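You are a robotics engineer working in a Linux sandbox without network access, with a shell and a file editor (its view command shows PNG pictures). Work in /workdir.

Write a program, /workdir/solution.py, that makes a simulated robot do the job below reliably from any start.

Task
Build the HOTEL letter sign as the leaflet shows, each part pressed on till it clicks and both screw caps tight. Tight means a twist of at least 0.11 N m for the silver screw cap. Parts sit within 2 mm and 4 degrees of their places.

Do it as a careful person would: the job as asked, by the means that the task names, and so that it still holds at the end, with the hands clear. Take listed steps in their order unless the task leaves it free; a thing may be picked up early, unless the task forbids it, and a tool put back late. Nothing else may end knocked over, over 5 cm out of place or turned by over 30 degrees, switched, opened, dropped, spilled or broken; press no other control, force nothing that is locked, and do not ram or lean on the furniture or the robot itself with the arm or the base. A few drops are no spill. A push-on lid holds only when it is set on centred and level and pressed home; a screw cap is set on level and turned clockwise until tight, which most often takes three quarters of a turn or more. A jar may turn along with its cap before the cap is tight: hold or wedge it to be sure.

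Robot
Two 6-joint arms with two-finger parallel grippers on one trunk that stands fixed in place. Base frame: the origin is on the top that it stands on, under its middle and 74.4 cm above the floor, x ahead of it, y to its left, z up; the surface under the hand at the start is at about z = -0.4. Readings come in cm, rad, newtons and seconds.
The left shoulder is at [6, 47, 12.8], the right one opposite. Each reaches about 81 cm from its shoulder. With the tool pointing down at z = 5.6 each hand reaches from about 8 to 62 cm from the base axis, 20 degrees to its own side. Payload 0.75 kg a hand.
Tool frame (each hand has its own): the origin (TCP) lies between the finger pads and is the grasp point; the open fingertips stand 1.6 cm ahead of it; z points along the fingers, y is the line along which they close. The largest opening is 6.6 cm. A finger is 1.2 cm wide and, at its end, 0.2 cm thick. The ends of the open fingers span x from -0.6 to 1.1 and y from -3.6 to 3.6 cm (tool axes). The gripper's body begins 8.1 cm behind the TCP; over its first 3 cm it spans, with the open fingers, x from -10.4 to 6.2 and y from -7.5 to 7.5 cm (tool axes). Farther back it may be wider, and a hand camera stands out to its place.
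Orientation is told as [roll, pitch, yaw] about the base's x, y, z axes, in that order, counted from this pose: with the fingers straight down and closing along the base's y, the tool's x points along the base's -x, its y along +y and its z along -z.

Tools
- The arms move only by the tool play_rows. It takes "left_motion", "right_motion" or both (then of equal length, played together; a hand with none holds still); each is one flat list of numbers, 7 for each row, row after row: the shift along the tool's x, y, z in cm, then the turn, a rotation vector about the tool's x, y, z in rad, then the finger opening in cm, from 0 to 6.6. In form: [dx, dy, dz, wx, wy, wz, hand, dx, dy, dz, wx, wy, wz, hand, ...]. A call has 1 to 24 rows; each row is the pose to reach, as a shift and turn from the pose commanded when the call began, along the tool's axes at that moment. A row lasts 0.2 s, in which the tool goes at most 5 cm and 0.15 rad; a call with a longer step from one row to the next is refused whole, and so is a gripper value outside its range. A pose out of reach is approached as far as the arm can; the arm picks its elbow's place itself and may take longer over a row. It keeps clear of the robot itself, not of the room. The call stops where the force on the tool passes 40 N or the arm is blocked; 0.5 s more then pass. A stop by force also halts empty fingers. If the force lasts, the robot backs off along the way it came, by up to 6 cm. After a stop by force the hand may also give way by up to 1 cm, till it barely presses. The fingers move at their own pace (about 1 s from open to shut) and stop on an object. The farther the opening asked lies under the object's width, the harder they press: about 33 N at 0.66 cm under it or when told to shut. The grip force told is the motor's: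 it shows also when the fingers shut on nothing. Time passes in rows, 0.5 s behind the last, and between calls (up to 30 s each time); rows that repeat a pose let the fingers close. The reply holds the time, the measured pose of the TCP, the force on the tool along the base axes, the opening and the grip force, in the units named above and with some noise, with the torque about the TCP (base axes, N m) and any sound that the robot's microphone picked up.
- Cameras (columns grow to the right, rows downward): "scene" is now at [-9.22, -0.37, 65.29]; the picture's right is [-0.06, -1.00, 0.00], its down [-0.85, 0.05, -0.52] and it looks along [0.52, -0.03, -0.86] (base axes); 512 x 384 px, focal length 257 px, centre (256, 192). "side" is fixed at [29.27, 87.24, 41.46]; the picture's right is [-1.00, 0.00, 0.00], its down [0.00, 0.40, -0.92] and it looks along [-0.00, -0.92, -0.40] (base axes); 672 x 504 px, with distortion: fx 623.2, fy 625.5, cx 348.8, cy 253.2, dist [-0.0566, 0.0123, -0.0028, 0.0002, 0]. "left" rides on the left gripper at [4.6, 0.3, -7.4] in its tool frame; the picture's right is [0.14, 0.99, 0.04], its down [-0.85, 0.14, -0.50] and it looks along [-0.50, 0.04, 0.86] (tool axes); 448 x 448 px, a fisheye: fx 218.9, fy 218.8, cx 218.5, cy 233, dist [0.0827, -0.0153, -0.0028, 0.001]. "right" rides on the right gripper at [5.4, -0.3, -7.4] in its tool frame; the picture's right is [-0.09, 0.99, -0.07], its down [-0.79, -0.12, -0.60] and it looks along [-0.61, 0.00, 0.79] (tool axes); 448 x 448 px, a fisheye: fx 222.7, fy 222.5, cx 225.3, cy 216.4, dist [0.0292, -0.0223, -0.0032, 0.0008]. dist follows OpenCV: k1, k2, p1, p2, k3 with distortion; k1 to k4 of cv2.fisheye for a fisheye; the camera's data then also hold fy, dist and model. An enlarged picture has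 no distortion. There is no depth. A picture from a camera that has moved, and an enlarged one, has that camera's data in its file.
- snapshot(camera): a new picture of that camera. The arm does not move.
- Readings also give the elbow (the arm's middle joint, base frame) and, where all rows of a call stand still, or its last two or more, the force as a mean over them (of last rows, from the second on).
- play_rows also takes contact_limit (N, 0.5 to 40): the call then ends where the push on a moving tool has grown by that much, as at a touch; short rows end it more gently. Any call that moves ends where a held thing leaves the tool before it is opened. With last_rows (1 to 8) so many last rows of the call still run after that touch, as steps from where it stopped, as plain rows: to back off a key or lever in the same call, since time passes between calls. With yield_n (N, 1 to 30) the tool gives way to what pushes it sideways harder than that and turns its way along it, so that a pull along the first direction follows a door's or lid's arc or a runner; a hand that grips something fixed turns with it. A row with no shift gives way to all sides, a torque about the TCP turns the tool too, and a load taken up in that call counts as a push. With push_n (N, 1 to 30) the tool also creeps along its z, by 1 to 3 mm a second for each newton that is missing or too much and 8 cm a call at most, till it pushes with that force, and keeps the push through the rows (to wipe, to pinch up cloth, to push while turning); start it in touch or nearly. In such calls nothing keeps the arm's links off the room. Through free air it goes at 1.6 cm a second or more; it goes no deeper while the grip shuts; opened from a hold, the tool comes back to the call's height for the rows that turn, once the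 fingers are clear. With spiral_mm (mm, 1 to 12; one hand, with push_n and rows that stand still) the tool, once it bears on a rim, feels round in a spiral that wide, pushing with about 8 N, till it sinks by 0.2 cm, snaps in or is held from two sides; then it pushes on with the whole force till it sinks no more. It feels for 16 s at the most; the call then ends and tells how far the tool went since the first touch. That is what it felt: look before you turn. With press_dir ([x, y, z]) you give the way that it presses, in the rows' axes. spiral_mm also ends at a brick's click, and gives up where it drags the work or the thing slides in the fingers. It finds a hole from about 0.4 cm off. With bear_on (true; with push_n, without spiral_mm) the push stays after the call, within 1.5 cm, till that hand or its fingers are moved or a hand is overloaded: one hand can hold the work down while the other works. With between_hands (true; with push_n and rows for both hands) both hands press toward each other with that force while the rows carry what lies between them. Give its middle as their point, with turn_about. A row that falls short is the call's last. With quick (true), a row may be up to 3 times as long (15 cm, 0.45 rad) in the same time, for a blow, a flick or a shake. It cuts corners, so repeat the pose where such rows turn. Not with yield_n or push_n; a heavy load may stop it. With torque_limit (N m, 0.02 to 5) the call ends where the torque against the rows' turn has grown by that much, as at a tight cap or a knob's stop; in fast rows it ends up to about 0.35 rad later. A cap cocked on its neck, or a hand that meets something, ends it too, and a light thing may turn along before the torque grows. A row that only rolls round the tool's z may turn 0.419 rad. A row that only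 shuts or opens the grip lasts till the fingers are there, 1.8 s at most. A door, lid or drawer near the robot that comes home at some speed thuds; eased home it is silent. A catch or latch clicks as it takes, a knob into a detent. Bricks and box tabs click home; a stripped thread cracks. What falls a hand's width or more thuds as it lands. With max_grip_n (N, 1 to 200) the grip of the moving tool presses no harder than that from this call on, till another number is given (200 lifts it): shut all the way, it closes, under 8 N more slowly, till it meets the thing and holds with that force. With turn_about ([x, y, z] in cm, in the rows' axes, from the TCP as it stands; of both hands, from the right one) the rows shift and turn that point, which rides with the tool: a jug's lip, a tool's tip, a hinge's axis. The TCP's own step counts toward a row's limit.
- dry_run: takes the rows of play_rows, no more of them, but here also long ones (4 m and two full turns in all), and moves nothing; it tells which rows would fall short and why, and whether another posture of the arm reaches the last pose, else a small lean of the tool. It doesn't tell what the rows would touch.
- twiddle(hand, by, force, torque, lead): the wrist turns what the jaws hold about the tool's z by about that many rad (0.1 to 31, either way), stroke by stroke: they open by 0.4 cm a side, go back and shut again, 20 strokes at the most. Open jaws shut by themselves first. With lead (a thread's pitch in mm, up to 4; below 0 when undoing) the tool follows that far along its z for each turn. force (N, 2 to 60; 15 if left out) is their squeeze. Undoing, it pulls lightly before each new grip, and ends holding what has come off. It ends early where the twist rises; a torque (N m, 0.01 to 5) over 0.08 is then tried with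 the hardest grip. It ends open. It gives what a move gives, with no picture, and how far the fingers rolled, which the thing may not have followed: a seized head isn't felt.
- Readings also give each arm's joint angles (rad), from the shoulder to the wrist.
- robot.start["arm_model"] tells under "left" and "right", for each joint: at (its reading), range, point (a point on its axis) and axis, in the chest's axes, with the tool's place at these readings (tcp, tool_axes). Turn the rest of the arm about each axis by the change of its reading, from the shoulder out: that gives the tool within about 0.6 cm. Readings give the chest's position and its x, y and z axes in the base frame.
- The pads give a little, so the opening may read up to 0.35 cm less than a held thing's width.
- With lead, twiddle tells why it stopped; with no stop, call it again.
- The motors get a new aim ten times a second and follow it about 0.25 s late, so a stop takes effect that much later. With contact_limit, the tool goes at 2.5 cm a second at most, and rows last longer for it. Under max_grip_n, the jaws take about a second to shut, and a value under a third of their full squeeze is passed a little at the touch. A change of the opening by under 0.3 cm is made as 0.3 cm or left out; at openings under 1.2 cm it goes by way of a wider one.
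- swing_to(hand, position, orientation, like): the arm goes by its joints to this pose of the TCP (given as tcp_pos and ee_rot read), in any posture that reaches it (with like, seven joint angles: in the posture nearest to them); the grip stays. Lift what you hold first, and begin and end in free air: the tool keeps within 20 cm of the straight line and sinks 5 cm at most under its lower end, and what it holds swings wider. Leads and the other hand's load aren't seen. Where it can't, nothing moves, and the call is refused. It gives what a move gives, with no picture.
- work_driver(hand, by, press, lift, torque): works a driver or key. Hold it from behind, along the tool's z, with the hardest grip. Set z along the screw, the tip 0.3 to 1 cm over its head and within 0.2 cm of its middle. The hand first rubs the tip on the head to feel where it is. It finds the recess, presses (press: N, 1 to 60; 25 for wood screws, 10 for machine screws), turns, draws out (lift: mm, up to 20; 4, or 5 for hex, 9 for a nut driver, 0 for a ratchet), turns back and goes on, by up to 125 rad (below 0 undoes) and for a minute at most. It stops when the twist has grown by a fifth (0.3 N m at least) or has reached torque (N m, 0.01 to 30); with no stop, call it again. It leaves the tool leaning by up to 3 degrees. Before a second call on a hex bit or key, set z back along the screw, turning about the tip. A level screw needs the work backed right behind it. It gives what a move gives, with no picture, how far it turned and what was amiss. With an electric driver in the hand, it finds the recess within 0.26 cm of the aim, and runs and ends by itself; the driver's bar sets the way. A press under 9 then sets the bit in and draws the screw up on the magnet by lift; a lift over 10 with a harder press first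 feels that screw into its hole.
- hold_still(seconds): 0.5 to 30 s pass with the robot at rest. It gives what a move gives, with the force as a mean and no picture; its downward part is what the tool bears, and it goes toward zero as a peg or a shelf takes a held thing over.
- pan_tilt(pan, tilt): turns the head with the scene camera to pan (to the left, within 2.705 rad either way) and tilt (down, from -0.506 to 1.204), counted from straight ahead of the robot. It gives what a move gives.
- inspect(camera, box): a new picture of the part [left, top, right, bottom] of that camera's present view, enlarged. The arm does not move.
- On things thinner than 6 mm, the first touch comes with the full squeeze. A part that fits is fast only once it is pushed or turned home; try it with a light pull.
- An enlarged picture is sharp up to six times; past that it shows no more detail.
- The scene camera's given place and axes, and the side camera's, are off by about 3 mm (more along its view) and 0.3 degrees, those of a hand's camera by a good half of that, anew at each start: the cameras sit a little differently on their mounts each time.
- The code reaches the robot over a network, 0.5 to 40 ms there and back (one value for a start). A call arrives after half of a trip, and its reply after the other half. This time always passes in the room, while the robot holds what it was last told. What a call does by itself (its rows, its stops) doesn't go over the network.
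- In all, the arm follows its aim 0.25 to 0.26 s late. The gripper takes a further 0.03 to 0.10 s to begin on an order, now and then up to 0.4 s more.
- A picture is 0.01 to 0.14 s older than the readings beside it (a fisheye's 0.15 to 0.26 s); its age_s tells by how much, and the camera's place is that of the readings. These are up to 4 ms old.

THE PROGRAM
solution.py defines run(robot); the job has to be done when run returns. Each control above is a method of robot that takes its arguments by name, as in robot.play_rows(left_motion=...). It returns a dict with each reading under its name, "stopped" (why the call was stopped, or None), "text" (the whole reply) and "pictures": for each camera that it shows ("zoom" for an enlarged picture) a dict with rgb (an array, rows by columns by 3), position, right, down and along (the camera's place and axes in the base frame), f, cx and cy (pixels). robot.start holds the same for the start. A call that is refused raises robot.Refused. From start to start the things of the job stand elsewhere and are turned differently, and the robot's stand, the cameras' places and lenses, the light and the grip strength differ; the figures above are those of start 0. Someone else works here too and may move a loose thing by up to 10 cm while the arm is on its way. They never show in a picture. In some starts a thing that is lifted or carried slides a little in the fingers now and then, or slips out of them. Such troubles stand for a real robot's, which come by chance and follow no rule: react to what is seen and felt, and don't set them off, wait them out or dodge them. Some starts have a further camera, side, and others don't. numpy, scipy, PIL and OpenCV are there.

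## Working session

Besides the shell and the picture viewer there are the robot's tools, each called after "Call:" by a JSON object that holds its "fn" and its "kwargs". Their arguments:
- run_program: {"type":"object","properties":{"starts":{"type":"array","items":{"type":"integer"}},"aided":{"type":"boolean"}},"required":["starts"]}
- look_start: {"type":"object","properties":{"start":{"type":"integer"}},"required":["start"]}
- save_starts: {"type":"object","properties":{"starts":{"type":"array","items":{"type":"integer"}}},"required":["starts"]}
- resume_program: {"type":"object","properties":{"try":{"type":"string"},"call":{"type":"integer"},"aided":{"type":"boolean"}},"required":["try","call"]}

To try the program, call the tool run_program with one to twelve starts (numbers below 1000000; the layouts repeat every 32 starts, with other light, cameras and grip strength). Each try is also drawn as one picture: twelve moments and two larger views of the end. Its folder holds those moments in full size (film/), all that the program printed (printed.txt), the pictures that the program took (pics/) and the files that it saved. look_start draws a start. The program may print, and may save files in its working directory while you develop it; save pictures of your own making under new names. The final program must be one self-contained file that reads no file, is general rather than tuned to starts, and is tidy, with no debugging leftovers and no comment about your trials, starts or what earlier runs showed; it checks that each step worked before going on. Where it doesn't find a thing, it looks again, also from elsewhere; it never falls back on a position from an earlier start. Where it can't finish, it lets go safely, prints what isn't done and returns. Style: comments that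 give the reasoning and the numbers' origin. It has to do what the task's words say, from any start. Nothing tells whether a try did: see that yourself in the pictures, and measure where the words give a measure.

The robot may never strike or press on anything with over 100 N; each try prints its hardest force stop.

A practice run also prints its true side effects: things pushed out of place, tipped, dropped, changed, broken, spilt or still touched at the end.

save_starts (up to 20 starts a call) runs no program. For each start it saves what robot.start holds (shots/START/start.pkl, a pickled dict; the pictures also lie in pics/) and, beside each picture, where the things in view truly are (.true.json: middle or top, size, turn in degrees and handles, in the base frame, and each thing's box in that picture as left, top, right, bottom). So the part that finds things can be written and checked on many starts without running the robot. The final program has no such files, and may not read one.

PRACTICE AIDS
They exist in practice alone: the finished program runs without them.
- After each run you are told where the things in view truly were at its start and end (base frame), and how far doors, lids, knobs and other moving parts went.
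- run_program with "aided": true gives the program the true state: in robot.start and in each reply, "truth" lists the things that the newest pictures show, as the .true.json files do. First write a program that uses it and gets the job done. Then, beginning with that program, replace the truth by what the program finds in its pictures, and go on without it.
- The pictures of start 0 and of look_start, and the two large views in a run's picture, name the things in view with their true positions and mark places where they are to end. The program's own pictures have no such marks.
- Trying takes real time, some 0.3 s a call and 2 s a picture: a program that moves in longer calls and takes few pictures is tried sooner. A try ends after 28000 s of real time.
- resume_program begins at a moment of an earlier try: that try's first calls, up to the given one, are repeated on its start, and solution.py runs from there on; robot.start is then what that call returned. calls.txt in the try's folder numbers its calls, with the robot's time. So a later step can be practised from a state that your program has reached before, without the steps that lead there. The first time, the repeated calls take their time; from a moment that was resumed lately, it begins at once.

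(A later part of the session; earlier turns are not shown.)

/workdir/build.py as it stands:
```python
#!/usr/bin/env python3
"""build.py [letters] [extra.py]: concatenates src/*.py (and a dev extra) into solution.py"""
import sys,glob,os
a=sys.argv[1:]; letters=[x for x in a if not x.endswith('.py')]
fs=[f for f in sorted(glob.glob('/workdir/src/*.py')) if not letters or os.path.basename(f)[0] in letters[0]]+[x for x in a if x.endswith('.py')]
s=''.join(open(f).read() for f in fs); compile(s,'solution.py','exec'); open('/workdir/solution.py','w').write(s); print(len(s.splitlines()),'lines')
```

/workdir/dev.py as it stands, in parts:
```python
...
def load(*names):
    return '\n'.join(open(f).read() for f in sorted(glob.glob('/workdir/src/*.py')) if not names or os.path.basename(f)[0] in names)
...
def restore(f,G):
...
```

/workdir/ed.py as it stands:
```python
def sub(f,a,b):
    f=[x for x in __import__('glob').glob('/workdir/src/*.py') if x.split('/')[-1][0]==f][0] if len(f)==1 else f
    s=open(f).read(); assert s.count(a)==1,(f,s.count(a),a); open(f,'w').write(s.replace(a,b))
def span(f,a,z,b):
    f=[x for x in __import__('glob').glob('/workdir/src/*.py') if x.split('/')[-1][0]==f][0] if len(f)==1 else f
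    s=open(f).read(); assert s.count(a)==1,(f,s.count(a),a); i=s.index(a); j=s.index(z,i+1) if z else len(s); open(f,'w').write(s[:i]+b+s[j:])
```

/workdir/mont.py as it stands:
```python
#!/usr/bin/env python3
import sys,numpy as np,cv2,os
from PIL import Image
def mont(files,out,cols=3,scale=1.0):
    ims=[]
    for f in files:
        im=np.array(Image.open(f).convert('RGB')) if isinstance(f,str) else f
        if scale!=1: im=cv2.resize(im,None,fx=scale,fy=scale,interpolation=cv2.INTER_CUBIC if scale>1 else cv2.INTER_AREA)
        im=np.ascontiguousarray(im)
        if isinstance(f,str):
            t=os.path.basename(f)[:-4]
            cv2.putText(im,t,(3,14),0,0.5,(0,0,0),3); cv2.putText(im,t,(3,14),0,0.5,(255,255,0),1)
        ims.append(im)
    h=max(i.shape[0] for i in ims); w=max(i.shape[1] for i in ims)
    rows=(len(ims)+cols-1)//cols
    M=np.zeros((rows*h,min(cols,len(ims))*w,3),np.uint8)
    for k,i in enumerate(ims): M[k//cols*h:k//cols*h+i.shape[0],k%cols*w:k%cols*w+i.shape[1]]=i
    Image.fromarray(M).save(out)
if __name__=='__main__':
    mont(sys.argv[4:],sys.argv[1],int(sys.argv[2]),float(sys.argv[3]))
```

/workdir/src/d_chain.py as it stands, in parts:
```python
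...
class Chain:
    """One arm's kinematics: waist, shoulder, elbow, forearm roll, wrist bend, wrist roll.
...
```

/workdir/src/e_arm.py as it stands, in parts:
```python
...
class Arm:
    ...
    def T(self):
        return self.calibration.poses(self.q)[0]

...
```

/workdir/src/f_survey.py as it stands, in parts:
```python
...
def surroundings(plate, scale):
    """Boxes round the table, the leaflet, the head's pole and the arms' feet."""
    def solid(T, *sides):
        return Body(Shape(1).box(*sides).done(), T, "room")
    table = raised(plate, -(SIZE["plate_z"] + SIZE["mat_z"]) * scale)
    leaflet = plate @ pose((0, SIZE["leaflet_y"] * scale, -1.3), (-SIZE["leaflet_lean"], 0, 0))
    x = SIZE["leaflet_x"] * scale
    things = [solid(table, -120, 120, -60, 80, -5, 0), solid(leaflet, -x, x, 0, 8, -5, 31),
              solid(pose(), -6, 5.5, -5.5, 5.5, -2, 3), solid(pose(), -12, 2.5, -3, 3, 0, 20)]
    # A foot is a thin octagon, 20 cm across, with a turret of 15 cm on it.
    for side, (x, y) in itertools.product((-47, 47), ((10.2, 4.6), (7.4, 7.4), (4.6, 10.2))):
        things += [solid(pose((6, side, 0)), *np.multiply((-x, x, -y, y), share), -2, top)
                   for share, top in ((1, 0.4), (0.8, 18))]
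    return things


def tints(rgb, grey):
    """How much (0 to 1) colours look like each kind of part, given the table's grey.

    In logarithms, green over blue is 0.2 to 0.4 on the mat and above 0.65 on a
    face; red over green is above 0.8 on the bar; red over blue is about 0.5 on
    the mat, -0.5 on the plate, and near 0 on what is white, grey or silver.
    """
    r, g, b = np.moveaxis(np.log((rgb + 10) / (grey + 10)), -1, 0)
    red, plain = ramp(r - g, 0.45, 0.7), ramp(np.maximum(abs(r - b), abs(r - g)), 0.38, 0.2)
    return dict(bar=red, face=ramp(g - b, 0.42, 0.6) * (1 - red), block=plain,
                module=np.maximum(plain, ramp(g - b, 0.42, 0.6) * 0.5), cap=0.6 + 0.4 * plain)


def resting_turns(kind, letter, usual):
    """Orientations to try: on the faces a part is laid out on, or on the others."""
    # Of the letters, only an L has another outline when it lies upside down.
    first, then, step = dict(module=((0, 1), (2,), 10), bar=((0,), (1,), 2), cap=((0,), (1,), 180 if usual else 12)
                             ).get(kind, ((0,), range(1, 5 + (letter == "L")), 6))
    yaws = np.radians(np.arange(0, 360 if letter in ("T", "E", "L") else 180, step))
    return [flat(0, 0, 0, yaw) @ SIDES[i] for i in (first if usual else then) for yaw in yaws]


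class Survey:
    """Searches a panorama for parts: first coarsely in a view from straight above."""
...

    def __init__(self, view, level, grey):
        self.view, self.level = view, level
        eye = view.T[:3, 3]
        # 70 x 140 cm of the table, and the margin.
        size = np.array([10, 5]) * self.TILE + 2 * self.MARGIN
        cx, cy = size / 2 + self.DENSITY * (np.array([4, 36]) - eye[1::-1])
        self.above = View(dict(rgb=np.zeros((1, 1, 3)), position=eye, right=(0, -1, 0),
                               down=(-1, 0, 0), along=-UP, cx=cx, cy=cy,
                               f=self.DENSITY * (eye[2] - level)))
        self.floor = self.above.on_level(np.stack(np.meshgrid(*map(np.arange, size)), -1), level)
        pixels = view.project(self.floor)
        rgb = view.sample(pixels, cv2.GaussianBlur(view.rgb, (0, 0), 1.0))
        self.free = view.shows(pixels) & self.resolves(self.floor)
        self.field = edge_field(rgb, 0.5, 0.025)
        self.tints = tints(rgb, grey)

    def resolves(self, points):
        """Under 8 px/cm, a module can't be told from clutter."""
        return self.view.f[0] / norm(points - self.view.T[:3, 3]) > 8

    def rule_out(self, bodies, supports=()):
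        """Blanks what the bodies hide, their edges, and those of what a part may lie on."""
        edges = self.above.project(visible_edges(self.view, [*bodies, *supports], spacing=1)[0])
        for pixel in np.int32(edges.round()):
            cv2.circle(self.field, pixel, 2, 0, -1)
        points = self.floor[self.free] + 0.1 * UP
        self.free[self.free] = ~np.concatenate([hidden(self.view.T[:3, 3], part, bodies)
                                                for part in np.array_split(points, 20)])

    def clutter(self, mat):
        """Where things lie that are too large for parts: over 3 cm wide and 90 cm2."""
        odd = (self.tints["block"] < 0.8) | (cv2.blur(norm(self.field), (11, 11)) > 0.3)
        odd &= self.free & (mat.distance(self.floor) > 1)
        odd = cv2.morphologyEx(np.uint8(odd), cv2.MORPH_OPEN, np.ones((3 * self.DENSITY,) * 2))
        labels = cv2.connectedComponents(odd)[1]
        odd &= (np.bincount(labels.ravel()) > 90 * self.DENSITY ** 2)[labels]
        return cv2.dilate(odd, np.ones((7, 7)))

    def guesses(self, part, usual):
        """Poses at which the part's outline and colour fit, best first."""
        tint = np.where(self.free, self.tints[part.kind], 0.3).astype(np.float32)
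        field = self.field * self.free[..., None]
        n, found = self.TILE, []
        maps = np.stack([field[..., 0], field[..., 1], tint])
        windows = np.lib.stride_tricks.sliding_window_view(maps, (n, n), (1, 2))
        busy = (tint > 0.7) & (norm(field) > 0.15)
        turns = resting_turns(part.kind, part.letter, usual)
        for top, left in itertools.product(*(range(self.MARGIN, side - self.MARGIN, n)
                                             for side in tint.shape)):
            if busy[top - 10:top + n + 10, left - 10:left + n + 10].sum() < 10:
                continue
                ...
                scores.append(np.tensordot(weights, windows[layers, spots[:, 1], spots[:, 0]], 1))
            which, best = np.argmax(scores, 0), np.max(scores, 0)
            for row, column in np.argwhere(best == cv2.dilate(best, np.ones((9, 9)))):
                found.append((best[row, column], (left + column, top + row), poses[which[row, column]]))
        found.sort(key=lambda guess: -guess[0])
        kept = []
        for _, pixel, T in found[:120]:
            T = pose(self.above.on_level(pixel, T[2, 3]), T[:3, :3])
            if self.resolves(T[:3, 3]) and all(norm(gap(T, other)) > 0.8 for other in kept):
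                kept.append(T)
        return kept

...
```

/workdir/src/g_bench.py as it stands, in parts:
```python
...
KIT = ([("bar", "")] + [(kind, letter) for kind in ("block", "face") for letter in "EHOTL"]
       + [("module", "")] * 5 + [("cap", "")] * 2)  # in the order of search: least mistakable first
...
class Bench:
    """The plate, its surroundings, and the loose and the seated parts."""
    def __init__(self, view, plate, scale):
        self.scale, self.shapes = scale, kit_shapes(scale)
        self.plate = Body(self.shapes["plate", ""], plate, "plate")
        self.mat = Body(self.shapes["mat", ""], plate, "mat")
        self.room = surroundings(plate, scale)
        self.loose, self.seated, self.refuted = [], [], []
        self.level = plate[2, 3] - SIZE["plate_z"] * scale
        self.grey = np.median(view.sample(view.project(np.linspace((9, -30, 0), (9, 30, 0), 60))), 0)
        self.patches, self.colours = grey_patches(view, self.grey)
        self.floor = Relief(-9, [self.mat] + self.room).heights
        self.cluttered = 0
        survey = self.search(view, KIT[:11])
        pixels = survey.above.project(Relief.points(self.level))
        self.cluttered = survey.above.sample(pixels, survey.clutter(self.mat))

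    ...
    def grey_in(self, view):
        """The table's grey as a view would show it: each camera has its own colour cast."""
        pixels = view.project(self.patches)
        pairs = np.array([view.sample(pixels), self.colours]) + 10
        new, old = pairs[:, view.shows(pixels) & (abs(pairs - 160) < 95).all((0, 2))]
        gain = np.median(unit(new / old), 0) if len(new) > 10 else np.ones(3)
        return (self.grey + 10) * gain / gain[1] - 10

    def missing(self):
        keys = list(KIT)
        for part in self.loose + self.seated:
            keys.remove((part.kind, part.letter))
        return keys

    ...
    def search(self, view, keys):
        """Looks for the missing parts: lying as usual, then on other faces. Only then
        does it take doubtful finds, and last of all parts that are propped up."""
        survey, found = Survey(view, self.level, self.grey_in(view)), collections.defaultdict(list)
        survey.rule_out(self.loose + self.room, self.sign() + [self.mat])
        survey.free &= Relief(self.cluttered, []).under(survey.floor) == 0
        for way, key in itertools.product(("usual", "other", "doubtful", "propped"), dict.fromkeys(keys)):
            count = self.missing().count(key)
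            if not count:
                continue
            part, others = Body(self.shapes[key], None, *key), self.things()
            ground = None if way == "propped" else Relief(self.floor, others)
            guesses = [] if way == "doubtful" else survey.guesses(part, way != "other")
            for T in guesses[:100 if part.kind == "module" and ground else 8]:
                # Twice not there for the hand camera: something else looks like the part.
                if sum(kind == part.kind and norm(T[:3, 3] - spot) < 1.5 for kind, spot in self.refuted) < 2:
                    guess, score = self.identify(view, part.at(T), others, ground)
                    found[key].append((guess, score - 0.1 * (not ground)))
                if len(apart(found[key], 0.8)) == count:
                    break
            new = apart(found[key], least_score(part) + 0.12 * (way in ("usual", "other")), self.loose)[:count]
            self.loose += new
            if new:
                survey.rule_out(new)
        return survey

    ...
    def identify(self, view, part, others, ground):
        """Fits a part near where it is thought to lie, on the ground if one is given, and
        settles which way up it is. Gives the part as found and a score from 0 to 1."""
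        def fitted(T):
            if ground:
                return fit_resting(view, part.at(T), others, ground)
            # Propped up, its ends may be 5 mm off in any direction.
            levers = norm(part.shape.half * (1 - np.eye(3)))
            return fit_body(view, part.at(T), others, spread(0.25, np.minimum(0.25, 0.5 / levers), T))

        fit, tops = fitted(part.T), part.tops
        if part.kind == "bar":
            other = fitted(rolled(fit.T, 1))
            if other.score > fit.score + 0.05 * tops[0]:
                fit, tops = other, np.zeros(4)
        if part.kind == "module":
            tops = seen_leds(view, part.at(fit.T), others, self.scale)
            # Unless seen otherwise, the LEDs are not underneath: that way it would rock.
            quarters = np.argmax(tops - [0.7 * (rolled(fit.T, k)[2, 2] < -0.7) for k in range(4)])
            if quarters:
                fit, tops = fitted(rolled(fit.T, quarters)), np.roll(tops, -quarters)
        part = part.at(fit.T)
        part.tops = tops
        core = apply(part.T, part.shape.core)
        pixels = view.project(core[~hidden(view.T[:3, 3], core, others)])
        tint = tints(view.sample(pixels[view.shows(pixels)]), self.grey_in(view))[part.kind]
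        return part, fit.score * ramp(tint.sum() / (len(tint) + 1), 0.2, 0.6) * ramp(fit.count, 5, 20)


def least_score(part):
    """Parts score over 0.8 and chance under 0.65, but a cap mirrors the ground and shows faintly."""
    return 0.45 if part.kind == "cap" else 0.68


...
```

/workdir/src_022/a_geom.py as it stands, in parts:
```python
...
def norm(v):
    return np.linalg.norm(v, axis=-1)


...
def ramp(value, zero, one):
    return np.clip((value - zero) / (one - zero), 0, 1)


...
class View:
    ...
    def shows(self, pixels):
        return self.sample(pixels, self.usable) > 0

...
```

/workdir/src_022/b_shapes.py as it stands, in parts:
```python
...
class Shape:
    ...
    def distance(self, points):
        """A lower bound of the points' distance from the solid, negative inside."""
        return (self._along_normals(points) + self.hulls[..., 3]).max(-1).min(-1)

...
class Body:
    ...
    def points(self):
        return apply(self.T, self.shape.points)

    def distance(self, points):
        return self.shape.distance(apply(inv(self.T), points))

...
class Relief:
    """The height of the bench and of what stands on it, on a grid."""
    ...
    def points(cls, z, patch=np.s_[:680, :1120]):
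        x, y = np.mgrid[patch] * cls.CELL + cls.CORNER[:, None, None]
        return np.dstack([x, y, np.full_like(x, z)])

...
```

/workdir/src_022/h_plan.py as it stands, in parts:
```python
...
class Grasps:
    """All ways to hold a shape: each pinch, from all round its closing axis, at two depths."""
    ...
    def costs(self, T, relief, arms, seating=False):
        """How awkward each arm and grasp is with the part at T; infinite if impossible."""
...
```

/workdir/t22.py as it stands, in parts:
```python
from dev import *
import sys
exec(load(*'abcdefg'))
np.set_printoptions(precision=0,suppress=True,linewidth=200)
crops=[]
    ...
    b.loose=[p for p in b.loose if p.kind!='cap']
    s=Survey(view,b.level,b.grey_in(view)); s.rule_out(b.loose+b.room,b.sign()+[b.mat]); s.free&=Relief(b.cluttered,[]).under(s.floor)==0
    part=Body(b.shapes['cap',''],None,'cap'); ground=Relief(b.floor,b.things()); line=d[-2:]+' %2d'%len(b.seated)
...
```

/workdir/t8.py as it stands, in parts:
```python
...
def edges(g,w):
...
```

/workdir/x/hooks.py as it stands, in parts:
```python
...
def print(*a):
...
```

View /workdir/v/a.png

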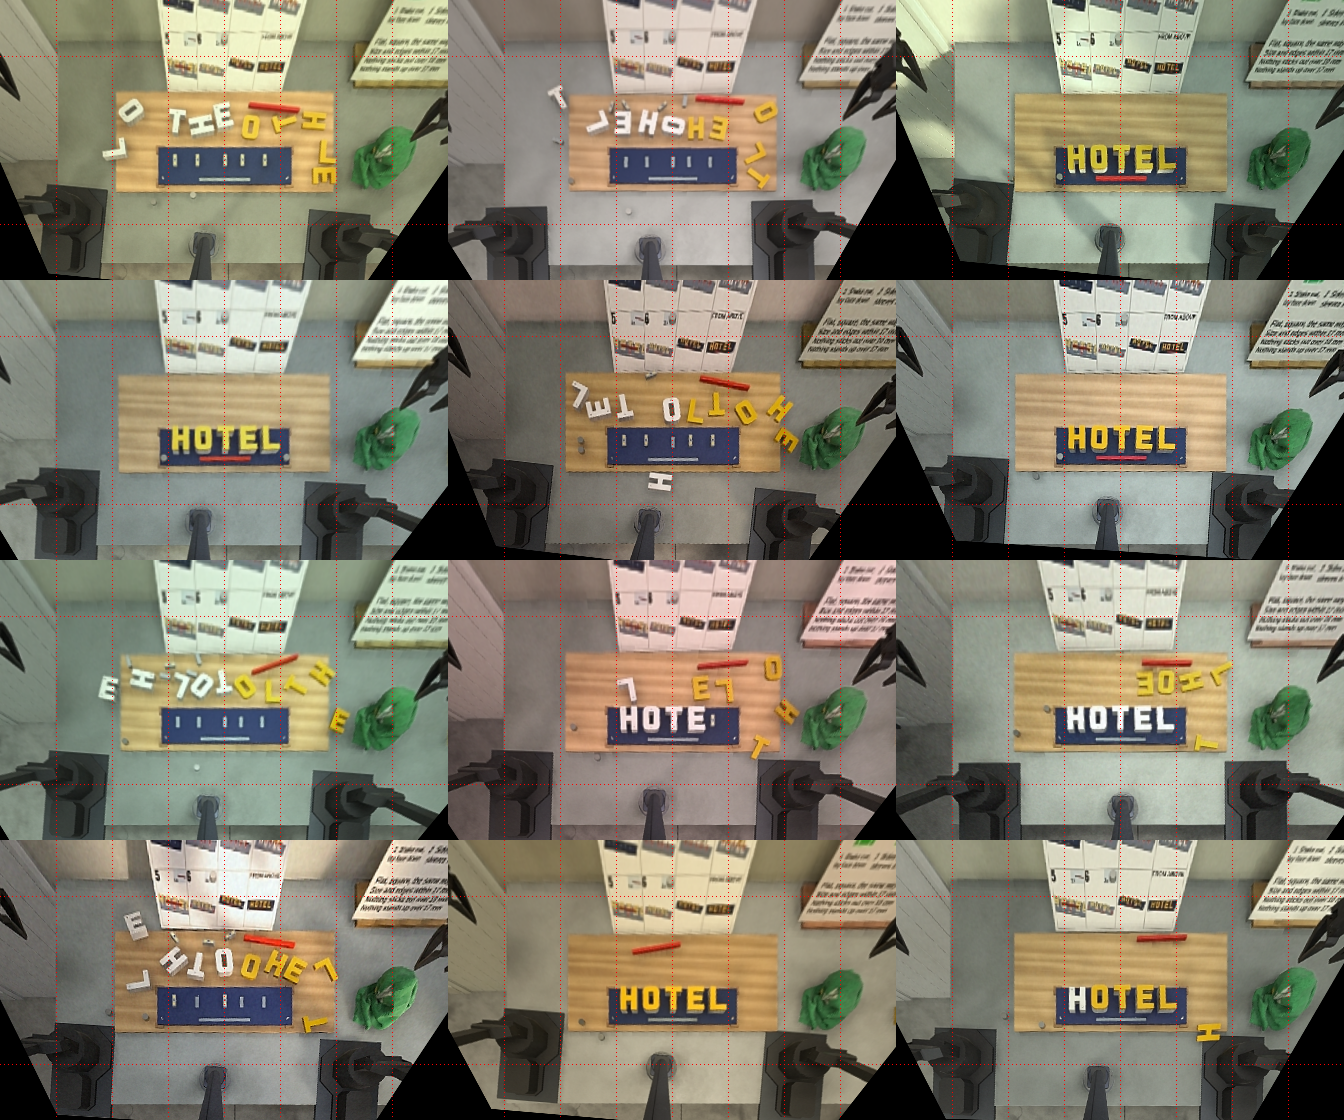

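```bash
cd /workdir && cat > p1.py <<'EOF'
from ed import *
sub('f','"""Boxes round the table, the leaflet, the head\'s pole and the arms\' feet."""','"""Boxes round the table, the wall behind it, the leaflet, the head\'s pole and the arms\' feet."""')
sub('f','''    things = [solid(table, -120, 120, -60, 80, -5, 0), solid(leaflet, -x, x, 0, 8, -5, 31),
''','''    things = [solid(table, -120, 120, -60, 80, -5, 0), solid(table, -120, 120, 45, 80, 0, 38),
              solid(leaflet, -x, x, 0, 8, -5, 31),
''')
span('f','    red, plain = ramp','\n\ndef resting_turns','''    red, plain = ramp(r - g, 0.45, 0.7), ramp(np.maximum(abs(r - b - 0.03), abs(r - g)), 0.38, 0.2)
    yellow = ramp(g - b, 0.42, 0.6) * (1 - red)
    wood = (r > b) * (1 - red - yellow)            # which a cap mirrors
    return dict(bar=red, face=yellow, block=plain, module=np.maximum(plain, 0.5 * yellow),
                cap=np.maximum(plain, 0.6 * wood))
''')
sub('f','''    def __init__(self, view, level, grey):
        self.view, self.level = view, level
''','''    def __init__(self, view, mat, level, grey):
        self.view, self.mat, self.level = view, mat, level
''')
span('f','    def resolves(self','    def rule_out','''    def covers(self, points):
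        """The parts are laid out on or by the mat. Under 8 px/cm, a module can't be told from clutter."""
        return (self.mat.distance(points) < 17) & (norm(points - self.view.T[:3, 3]) < self.view.f[0] / 8)

''')
sub('f','self.free = view.shows(pixels) & self.resolves(self.floor)','self.free = view.shows(pixels)')
sub('f','if self.resolves(T[:3, 3]) and','if self.covers(T[:3, 3]) and')
sub('f','def clutter(self, mat):','def clutter(self):')
sub('f','(mat.distance(self.floor) > 1)','(self.mat.distance(self.floor) > 1)')
sub('f','''        tint = np.where(self.free, self.tints[part.kind], 0.3).astype(np.float32)
        field = self.field * self.free[..., None]
''','''        free = self.free & self.covers(self.floor)
        tint = np.where(free, self.tints[part.kind], 0.3).astype(np.float32)
        field = self.field * free[..., None]
''')
sub('g','survey.clutter(self.mat)','survey.clutter()')
sub('g','''        survey, found = Survey(view, self.level, self.grey_in(view)), collections.defaultdict(list)
''','''        survey = Survey(view, self.mat, self.level, self.grey_in(view))
        found = collections.defaultdict(list)
''')
sub('g','guesses[:100 if part.kind == "module" and ground else 8]','guesses[:dict(module=100, cap=30).get(part.kind, 12) if ground else 8]')
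sub('g','score - 0.1 * (not ground)','score - 0.1 * (way != "usual")')
sub('g','return 0.45 if part.kind','return 0.55 if part.kind')
sub('g','''        return part, fit.score * ramp(tint.sum() / (len(tint) + 1), 0.2, 0.6) * ramp(fit.count, 5, 20)
''','''        # From close by, edges tell more than colours do: the hand's shade is lit by the mat.
        coloured = max(ramp(tint.sum() / (len(tint) + 1), 0.2, 0.6), 0.8 * (norm((part.T - view.T)[:3, 3]) < 18))
        return part, fit.score * coloured * ramp(fit.count, 5, 20)
''')
sub('t22.py','Survey(view,b.level','Survey(view,b.mat,b.level')
sub('t22.py','[:20]','[:30 if way!="propped" else 8]')
EOF
python3 p1.py; export OMP_NUM_THREADS=1; (timeout 570 python3 t22.py 0 > /tmp/a.txt 2>&1 & timeout 570 python3 t22.py 1 > /tmp/b.txt 2>&1; wait); cat /tmp/a.txt /tmp/b.txt | sed 's/0\././g'; ./seg 024_start44 655 720 | cut -c1-110;  ./seg 024_start50 665 720 'HEARD|MOVE|MISH'
```

```text
33  0 | .82#1 m0 .66#0 m2 | .53#22 m13 | .52#7 m3
40  2 | .92#0 m5 .80#1 m1 |  | .38#3 m13
34  3 | .93#0 m0 .88#1 m2 .37#12 m6 | .36#16 m7 | .37#7 m13
38  0 | .71#1 m1 .62#0 m3 | .38#29 m9 | .36#3 m13
40  2 | .92#0 m5 .80#1 m1 | .37#12 m1 | .38#3 m13
42  0 | .81#1 m0 .79#0 m4 .33#11 m13 | .49#9 m0 | .50#2 m9
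38  5 | .75#1 m1 .63#0 m3 .50#19 m2 | .44#21 m9 | .35#3 m5
44 16 | .79#0 m1 .67#10 m1 .61#11 m3 | .53#18 m1 | .52#6 m3
46  4 | .84#1 m0 .76#0 m0 .53#17 m2 | .59#4 m1 | .41#2 m8
48  0 | .91#1 m0 .66#0 m5 | .41#17 m7 | .55#4 m7
50 10 | .91#1 m0 .90#0 m0 .46#3 m3 | .67#10 m4 | .47#4 m10
52 15 | .85#1 m2 .81#0 m0 .32#13 m4 | .52#26 m0 | .35#7 m1
36  0 | .88#1 m0 .73#0 m2 | .49#3 m6 | .57#2 m9
56 14 | .83#0 m2 .75#1 m2 .56#19 m3 | .47#18 m12 | .51#3 m8
37  7 | .90#0 m0 .89#1 m0 .55#26 m2 | .78#22 m4 | .58#3 m4
39  0 | .88#0 m0 .84#1 m2 .37#10 m6 | .57#17 m7 | .44#4 m8
41 16 | .81#1 m0 .70#0 m2 .45#22 m3 | .36#21 m7 | .34#2 m0
56 16 | .78#0 m2 .73#1 m2 .49#20 m3 | .49#5 m7 | .50#4 m8
43  0 | .82#1 m0 .69#0 m7 | .44#21 m5 | .41#6 m10
45 11 | .80#1 m2 .62#0 m8 .48#28 m3 | .63#3 m4 | .59#2 m10
47 15 | .86#0 m0 .70#1 m1 .47#17 m3 | .55#5 m8 | .43#5 m4
49  9 | .86#0 m0 .67#1 m2 .59#10 m3 | .62#2 m4 | .57#4 m7
51  2 | .84#0 m0 .76#1 m1 .71#12 m0 | .66#10 m1 | .75#3 m0
53 14 | .82#0 m0 .62#1 m3 .58#19 m3 | .67#4 m4 | .38#3 m8
 660 #78 look .97/477 [.07 .07 .02] STANDS .94 [.04 0 .15 -0 .01 -.01]
 665 lower [-1.9 -3.2 12.1]
 667 push 18 [27.27 -16.5 3.73] [2.1 3.1 17.3]
 668 HEARD snap pop None [-.1 3.7 21.4]
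 668 MISHAP a fitted part has come loose
 671 HEARD snap None [.7 -.3 -2.1]
 675 #79 SURVEY missing [] scale .962 [24.92 -1.87 1.5]
 675 MOVE face T right [40.57 -41.1 .44] -> [26.25 -1.7 4.1] seat lean 11 0 w 1.83 cost .6 wall 813
 681 #80 look .95/404 [-.13 .19 .12] part .97 [-.03 -.05 -0 -.01 -.01 0] 
 692 #81 look .94/440 [-.02 .06 -.16] took True .96 w 1.73 miss [-.01 -.08 -.08]
 699 #82 look .97/1081 [-.06 -.05 -.02] hold .97 [-.06 0 .13 .01 .01 .01] w 1.73
 704 #83 look .95/1063 [-.02 .02 .06] hold .99 [0 .01 -.03 -.01 -0 -0] w 1.73
 711 lower [-.03 .01 .72 0 0 0] [-.01 -.02 .13 -.01 -.01 0] [-1.5 -4 5.2]
 719 #84 look .91/1183 [-.03 -.01 -.07] STANDS 1.00 [.02 .01 .19 -0 -0 0]
 676 HEARD snap pop None [1.5 3 25.2]
 676 MISHAP a fitted part has come loose
 677 HEARD snap None [2.9 5.3 22]
 683 MOVE face T right [22.5 -29.44 .94] -> [30.53 .44 4.12] seat lean 0 0 w 1.83 cost .2 wall 802
```

```bash
cd /workdir && cat > p1.py <<'EOF'
from ed import *
sub('g','''                    found[key].append((guess, score - 0.1 * (way != "usual")))
''','''                    # Odd poses have to fit better, and so do finds on top of other parts' edges.
                    perched = guess.points()[:, 2].min() > self.plate.T[2, 3] + 0.5
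                    found[key].append((guess, score - 0.1 * (way != "usual") - 0.1 * perched))
''')
EOF
python3 p1.py; cat > t24.py <<'EOF'
from dev import *
import sys,time
exec(load(*'abcdefgh'))
np.set_printoptions(precision=1,suppress=True,linewidth=200)
st=pickle.load(open('shots/0/start.pkl','rb'))
class A: pass
arms=[]
for h in('left','right'):
    a=A(); a.name=h; a.chain=Chain(st['arm_model'][h],np.array(st['chest position'])); arms.append(a)
for d in sorted(glob.glob('runs/%s_*'%sys.argv[2]))[int(sys.argv[1])::2]:
    b0,view=restore(d+'/001s.pkl',globals()); t=time.time()
    b=Bench(view,b0.plate.T,b0.scale); b.search(view,KIT); out=[]
    for p in b.loose:
        if min(norm((p.T-o.T)[:3,3]) for o in b0.loose if o.kind==p.kind)>.3: out.append((p.kind,p.letter,p.T[:3,3]))
    print(d[-2:],'%.0fs'%(time.time()-t),b.missing(),out,flush=True)
    for p in b.loose:
        if not np.isfinite(Grasps(p.shape,p.kind,p.letter,b.scale).costs(p.T,Relief(b.floor+4*b.cluttered,[b.plate]),arms).min()): print('  ungraspable',p.kind,p.letter,p.T[:3,3])
EOF
export OMP_NUM_THREADS=1; (timeout 570 python3 t24.py 0 '02[24]' > /tmp/a.txt 2>&1 & timeout 570 python3 t24.py 1 '02[24]' > /tmp/b.txt 2>&1; wait); cat /tmp/a.txt /tmp/b.txt; ./seg 024_start46 335 400 'MOVE|MISH|look'; ./seg 024_start45 1440 1537 'TWIST|MISH|STANDS'
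```

```text
34 12s [] []
38 15s [] []
40 13s [] []
42 12s [] []
38 15s [] []
44 13s [] [('cap', '', array([17.4, 36.3,  0.3]))]
46 12s [] []
48 17s [] []
50 12s [] []
52 13s [] []
37 17s [] []
39 13s [] []
41 12s [] []
56 14s [] []
43 12s [] []
45 14s [] []
47 19s [] []
49 12s [] []
51 14s [] []
53 14s [] []
 350 #37 look .85/579 [-0 .02 -.03] took None .89 w .00 miss [.12 -.38 .74]
 350 MISHAP the fingers didn't get the part
 359 MOVE block H left [38.84 4.84 1.52] -> [14.6 -2.1 1.16] stage lean 0 0 w 5.45 cost .1 wall 486
 369 #39 look .87/873 [-.06 -.06 .04] part .96 [-.01 -.01 -.01 0 -0 -0] 
 378 #40 look .85/559 [-.03 .01 -.02] took True .93 w 5.36 miss [.03 .02 .19]
 382 #41 look .98/413 [0 .04 -.07] hold .89 [.06 -0 -.05 -0 0 0] w 5.36
 390 MISHAP there is no way to grasp the module
 399 MOVE module left [51.16 5.55 1.11] -> [30.36 -.65 2.17] stage lean 30 30 w 1.17 cost 4.5 wall 525
1456 TWIST [.08 .08 .05 .12 .12 .07 .07 .06 .04 .09 .12 .17] w 1.98
1466 #149 look .96/406 [.03 -.04 -.01] STANDS .91 [-.05 -.02 -.12 -.01 -.02 0]
1476 MISHAP stopped in row 4 (left hand): the held thing left the tool; the commanded pose is now the measured one
1494 #151 look .96/413 [-.09 .01 .02] STANDS .91 [-.05 -.03 -.11 -0 -.01 -0]
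1504 MISHAP stopped in row 4 (left hand): the held thing left the tool; the commanded pose is now the measured one
1522 #153 look .96/429 [-.08 -.01 -.01] STANDS .95 [-.03 -.05 -.07 -0 -.02 -0]
1530 TWIST [-.02 .03 -.01 .11 .05 -.04 -.06 .03 .02 .04 .32 .28] w 1.95
1533 #154 look .92/407 [-.05 -.02 -.12] STANDS .97 [-.02 -0 -.14 0 -.01 -0]
```

```bash
cd /workdir && ./build.py x/hooks.py
```

```text
2253 lines
```

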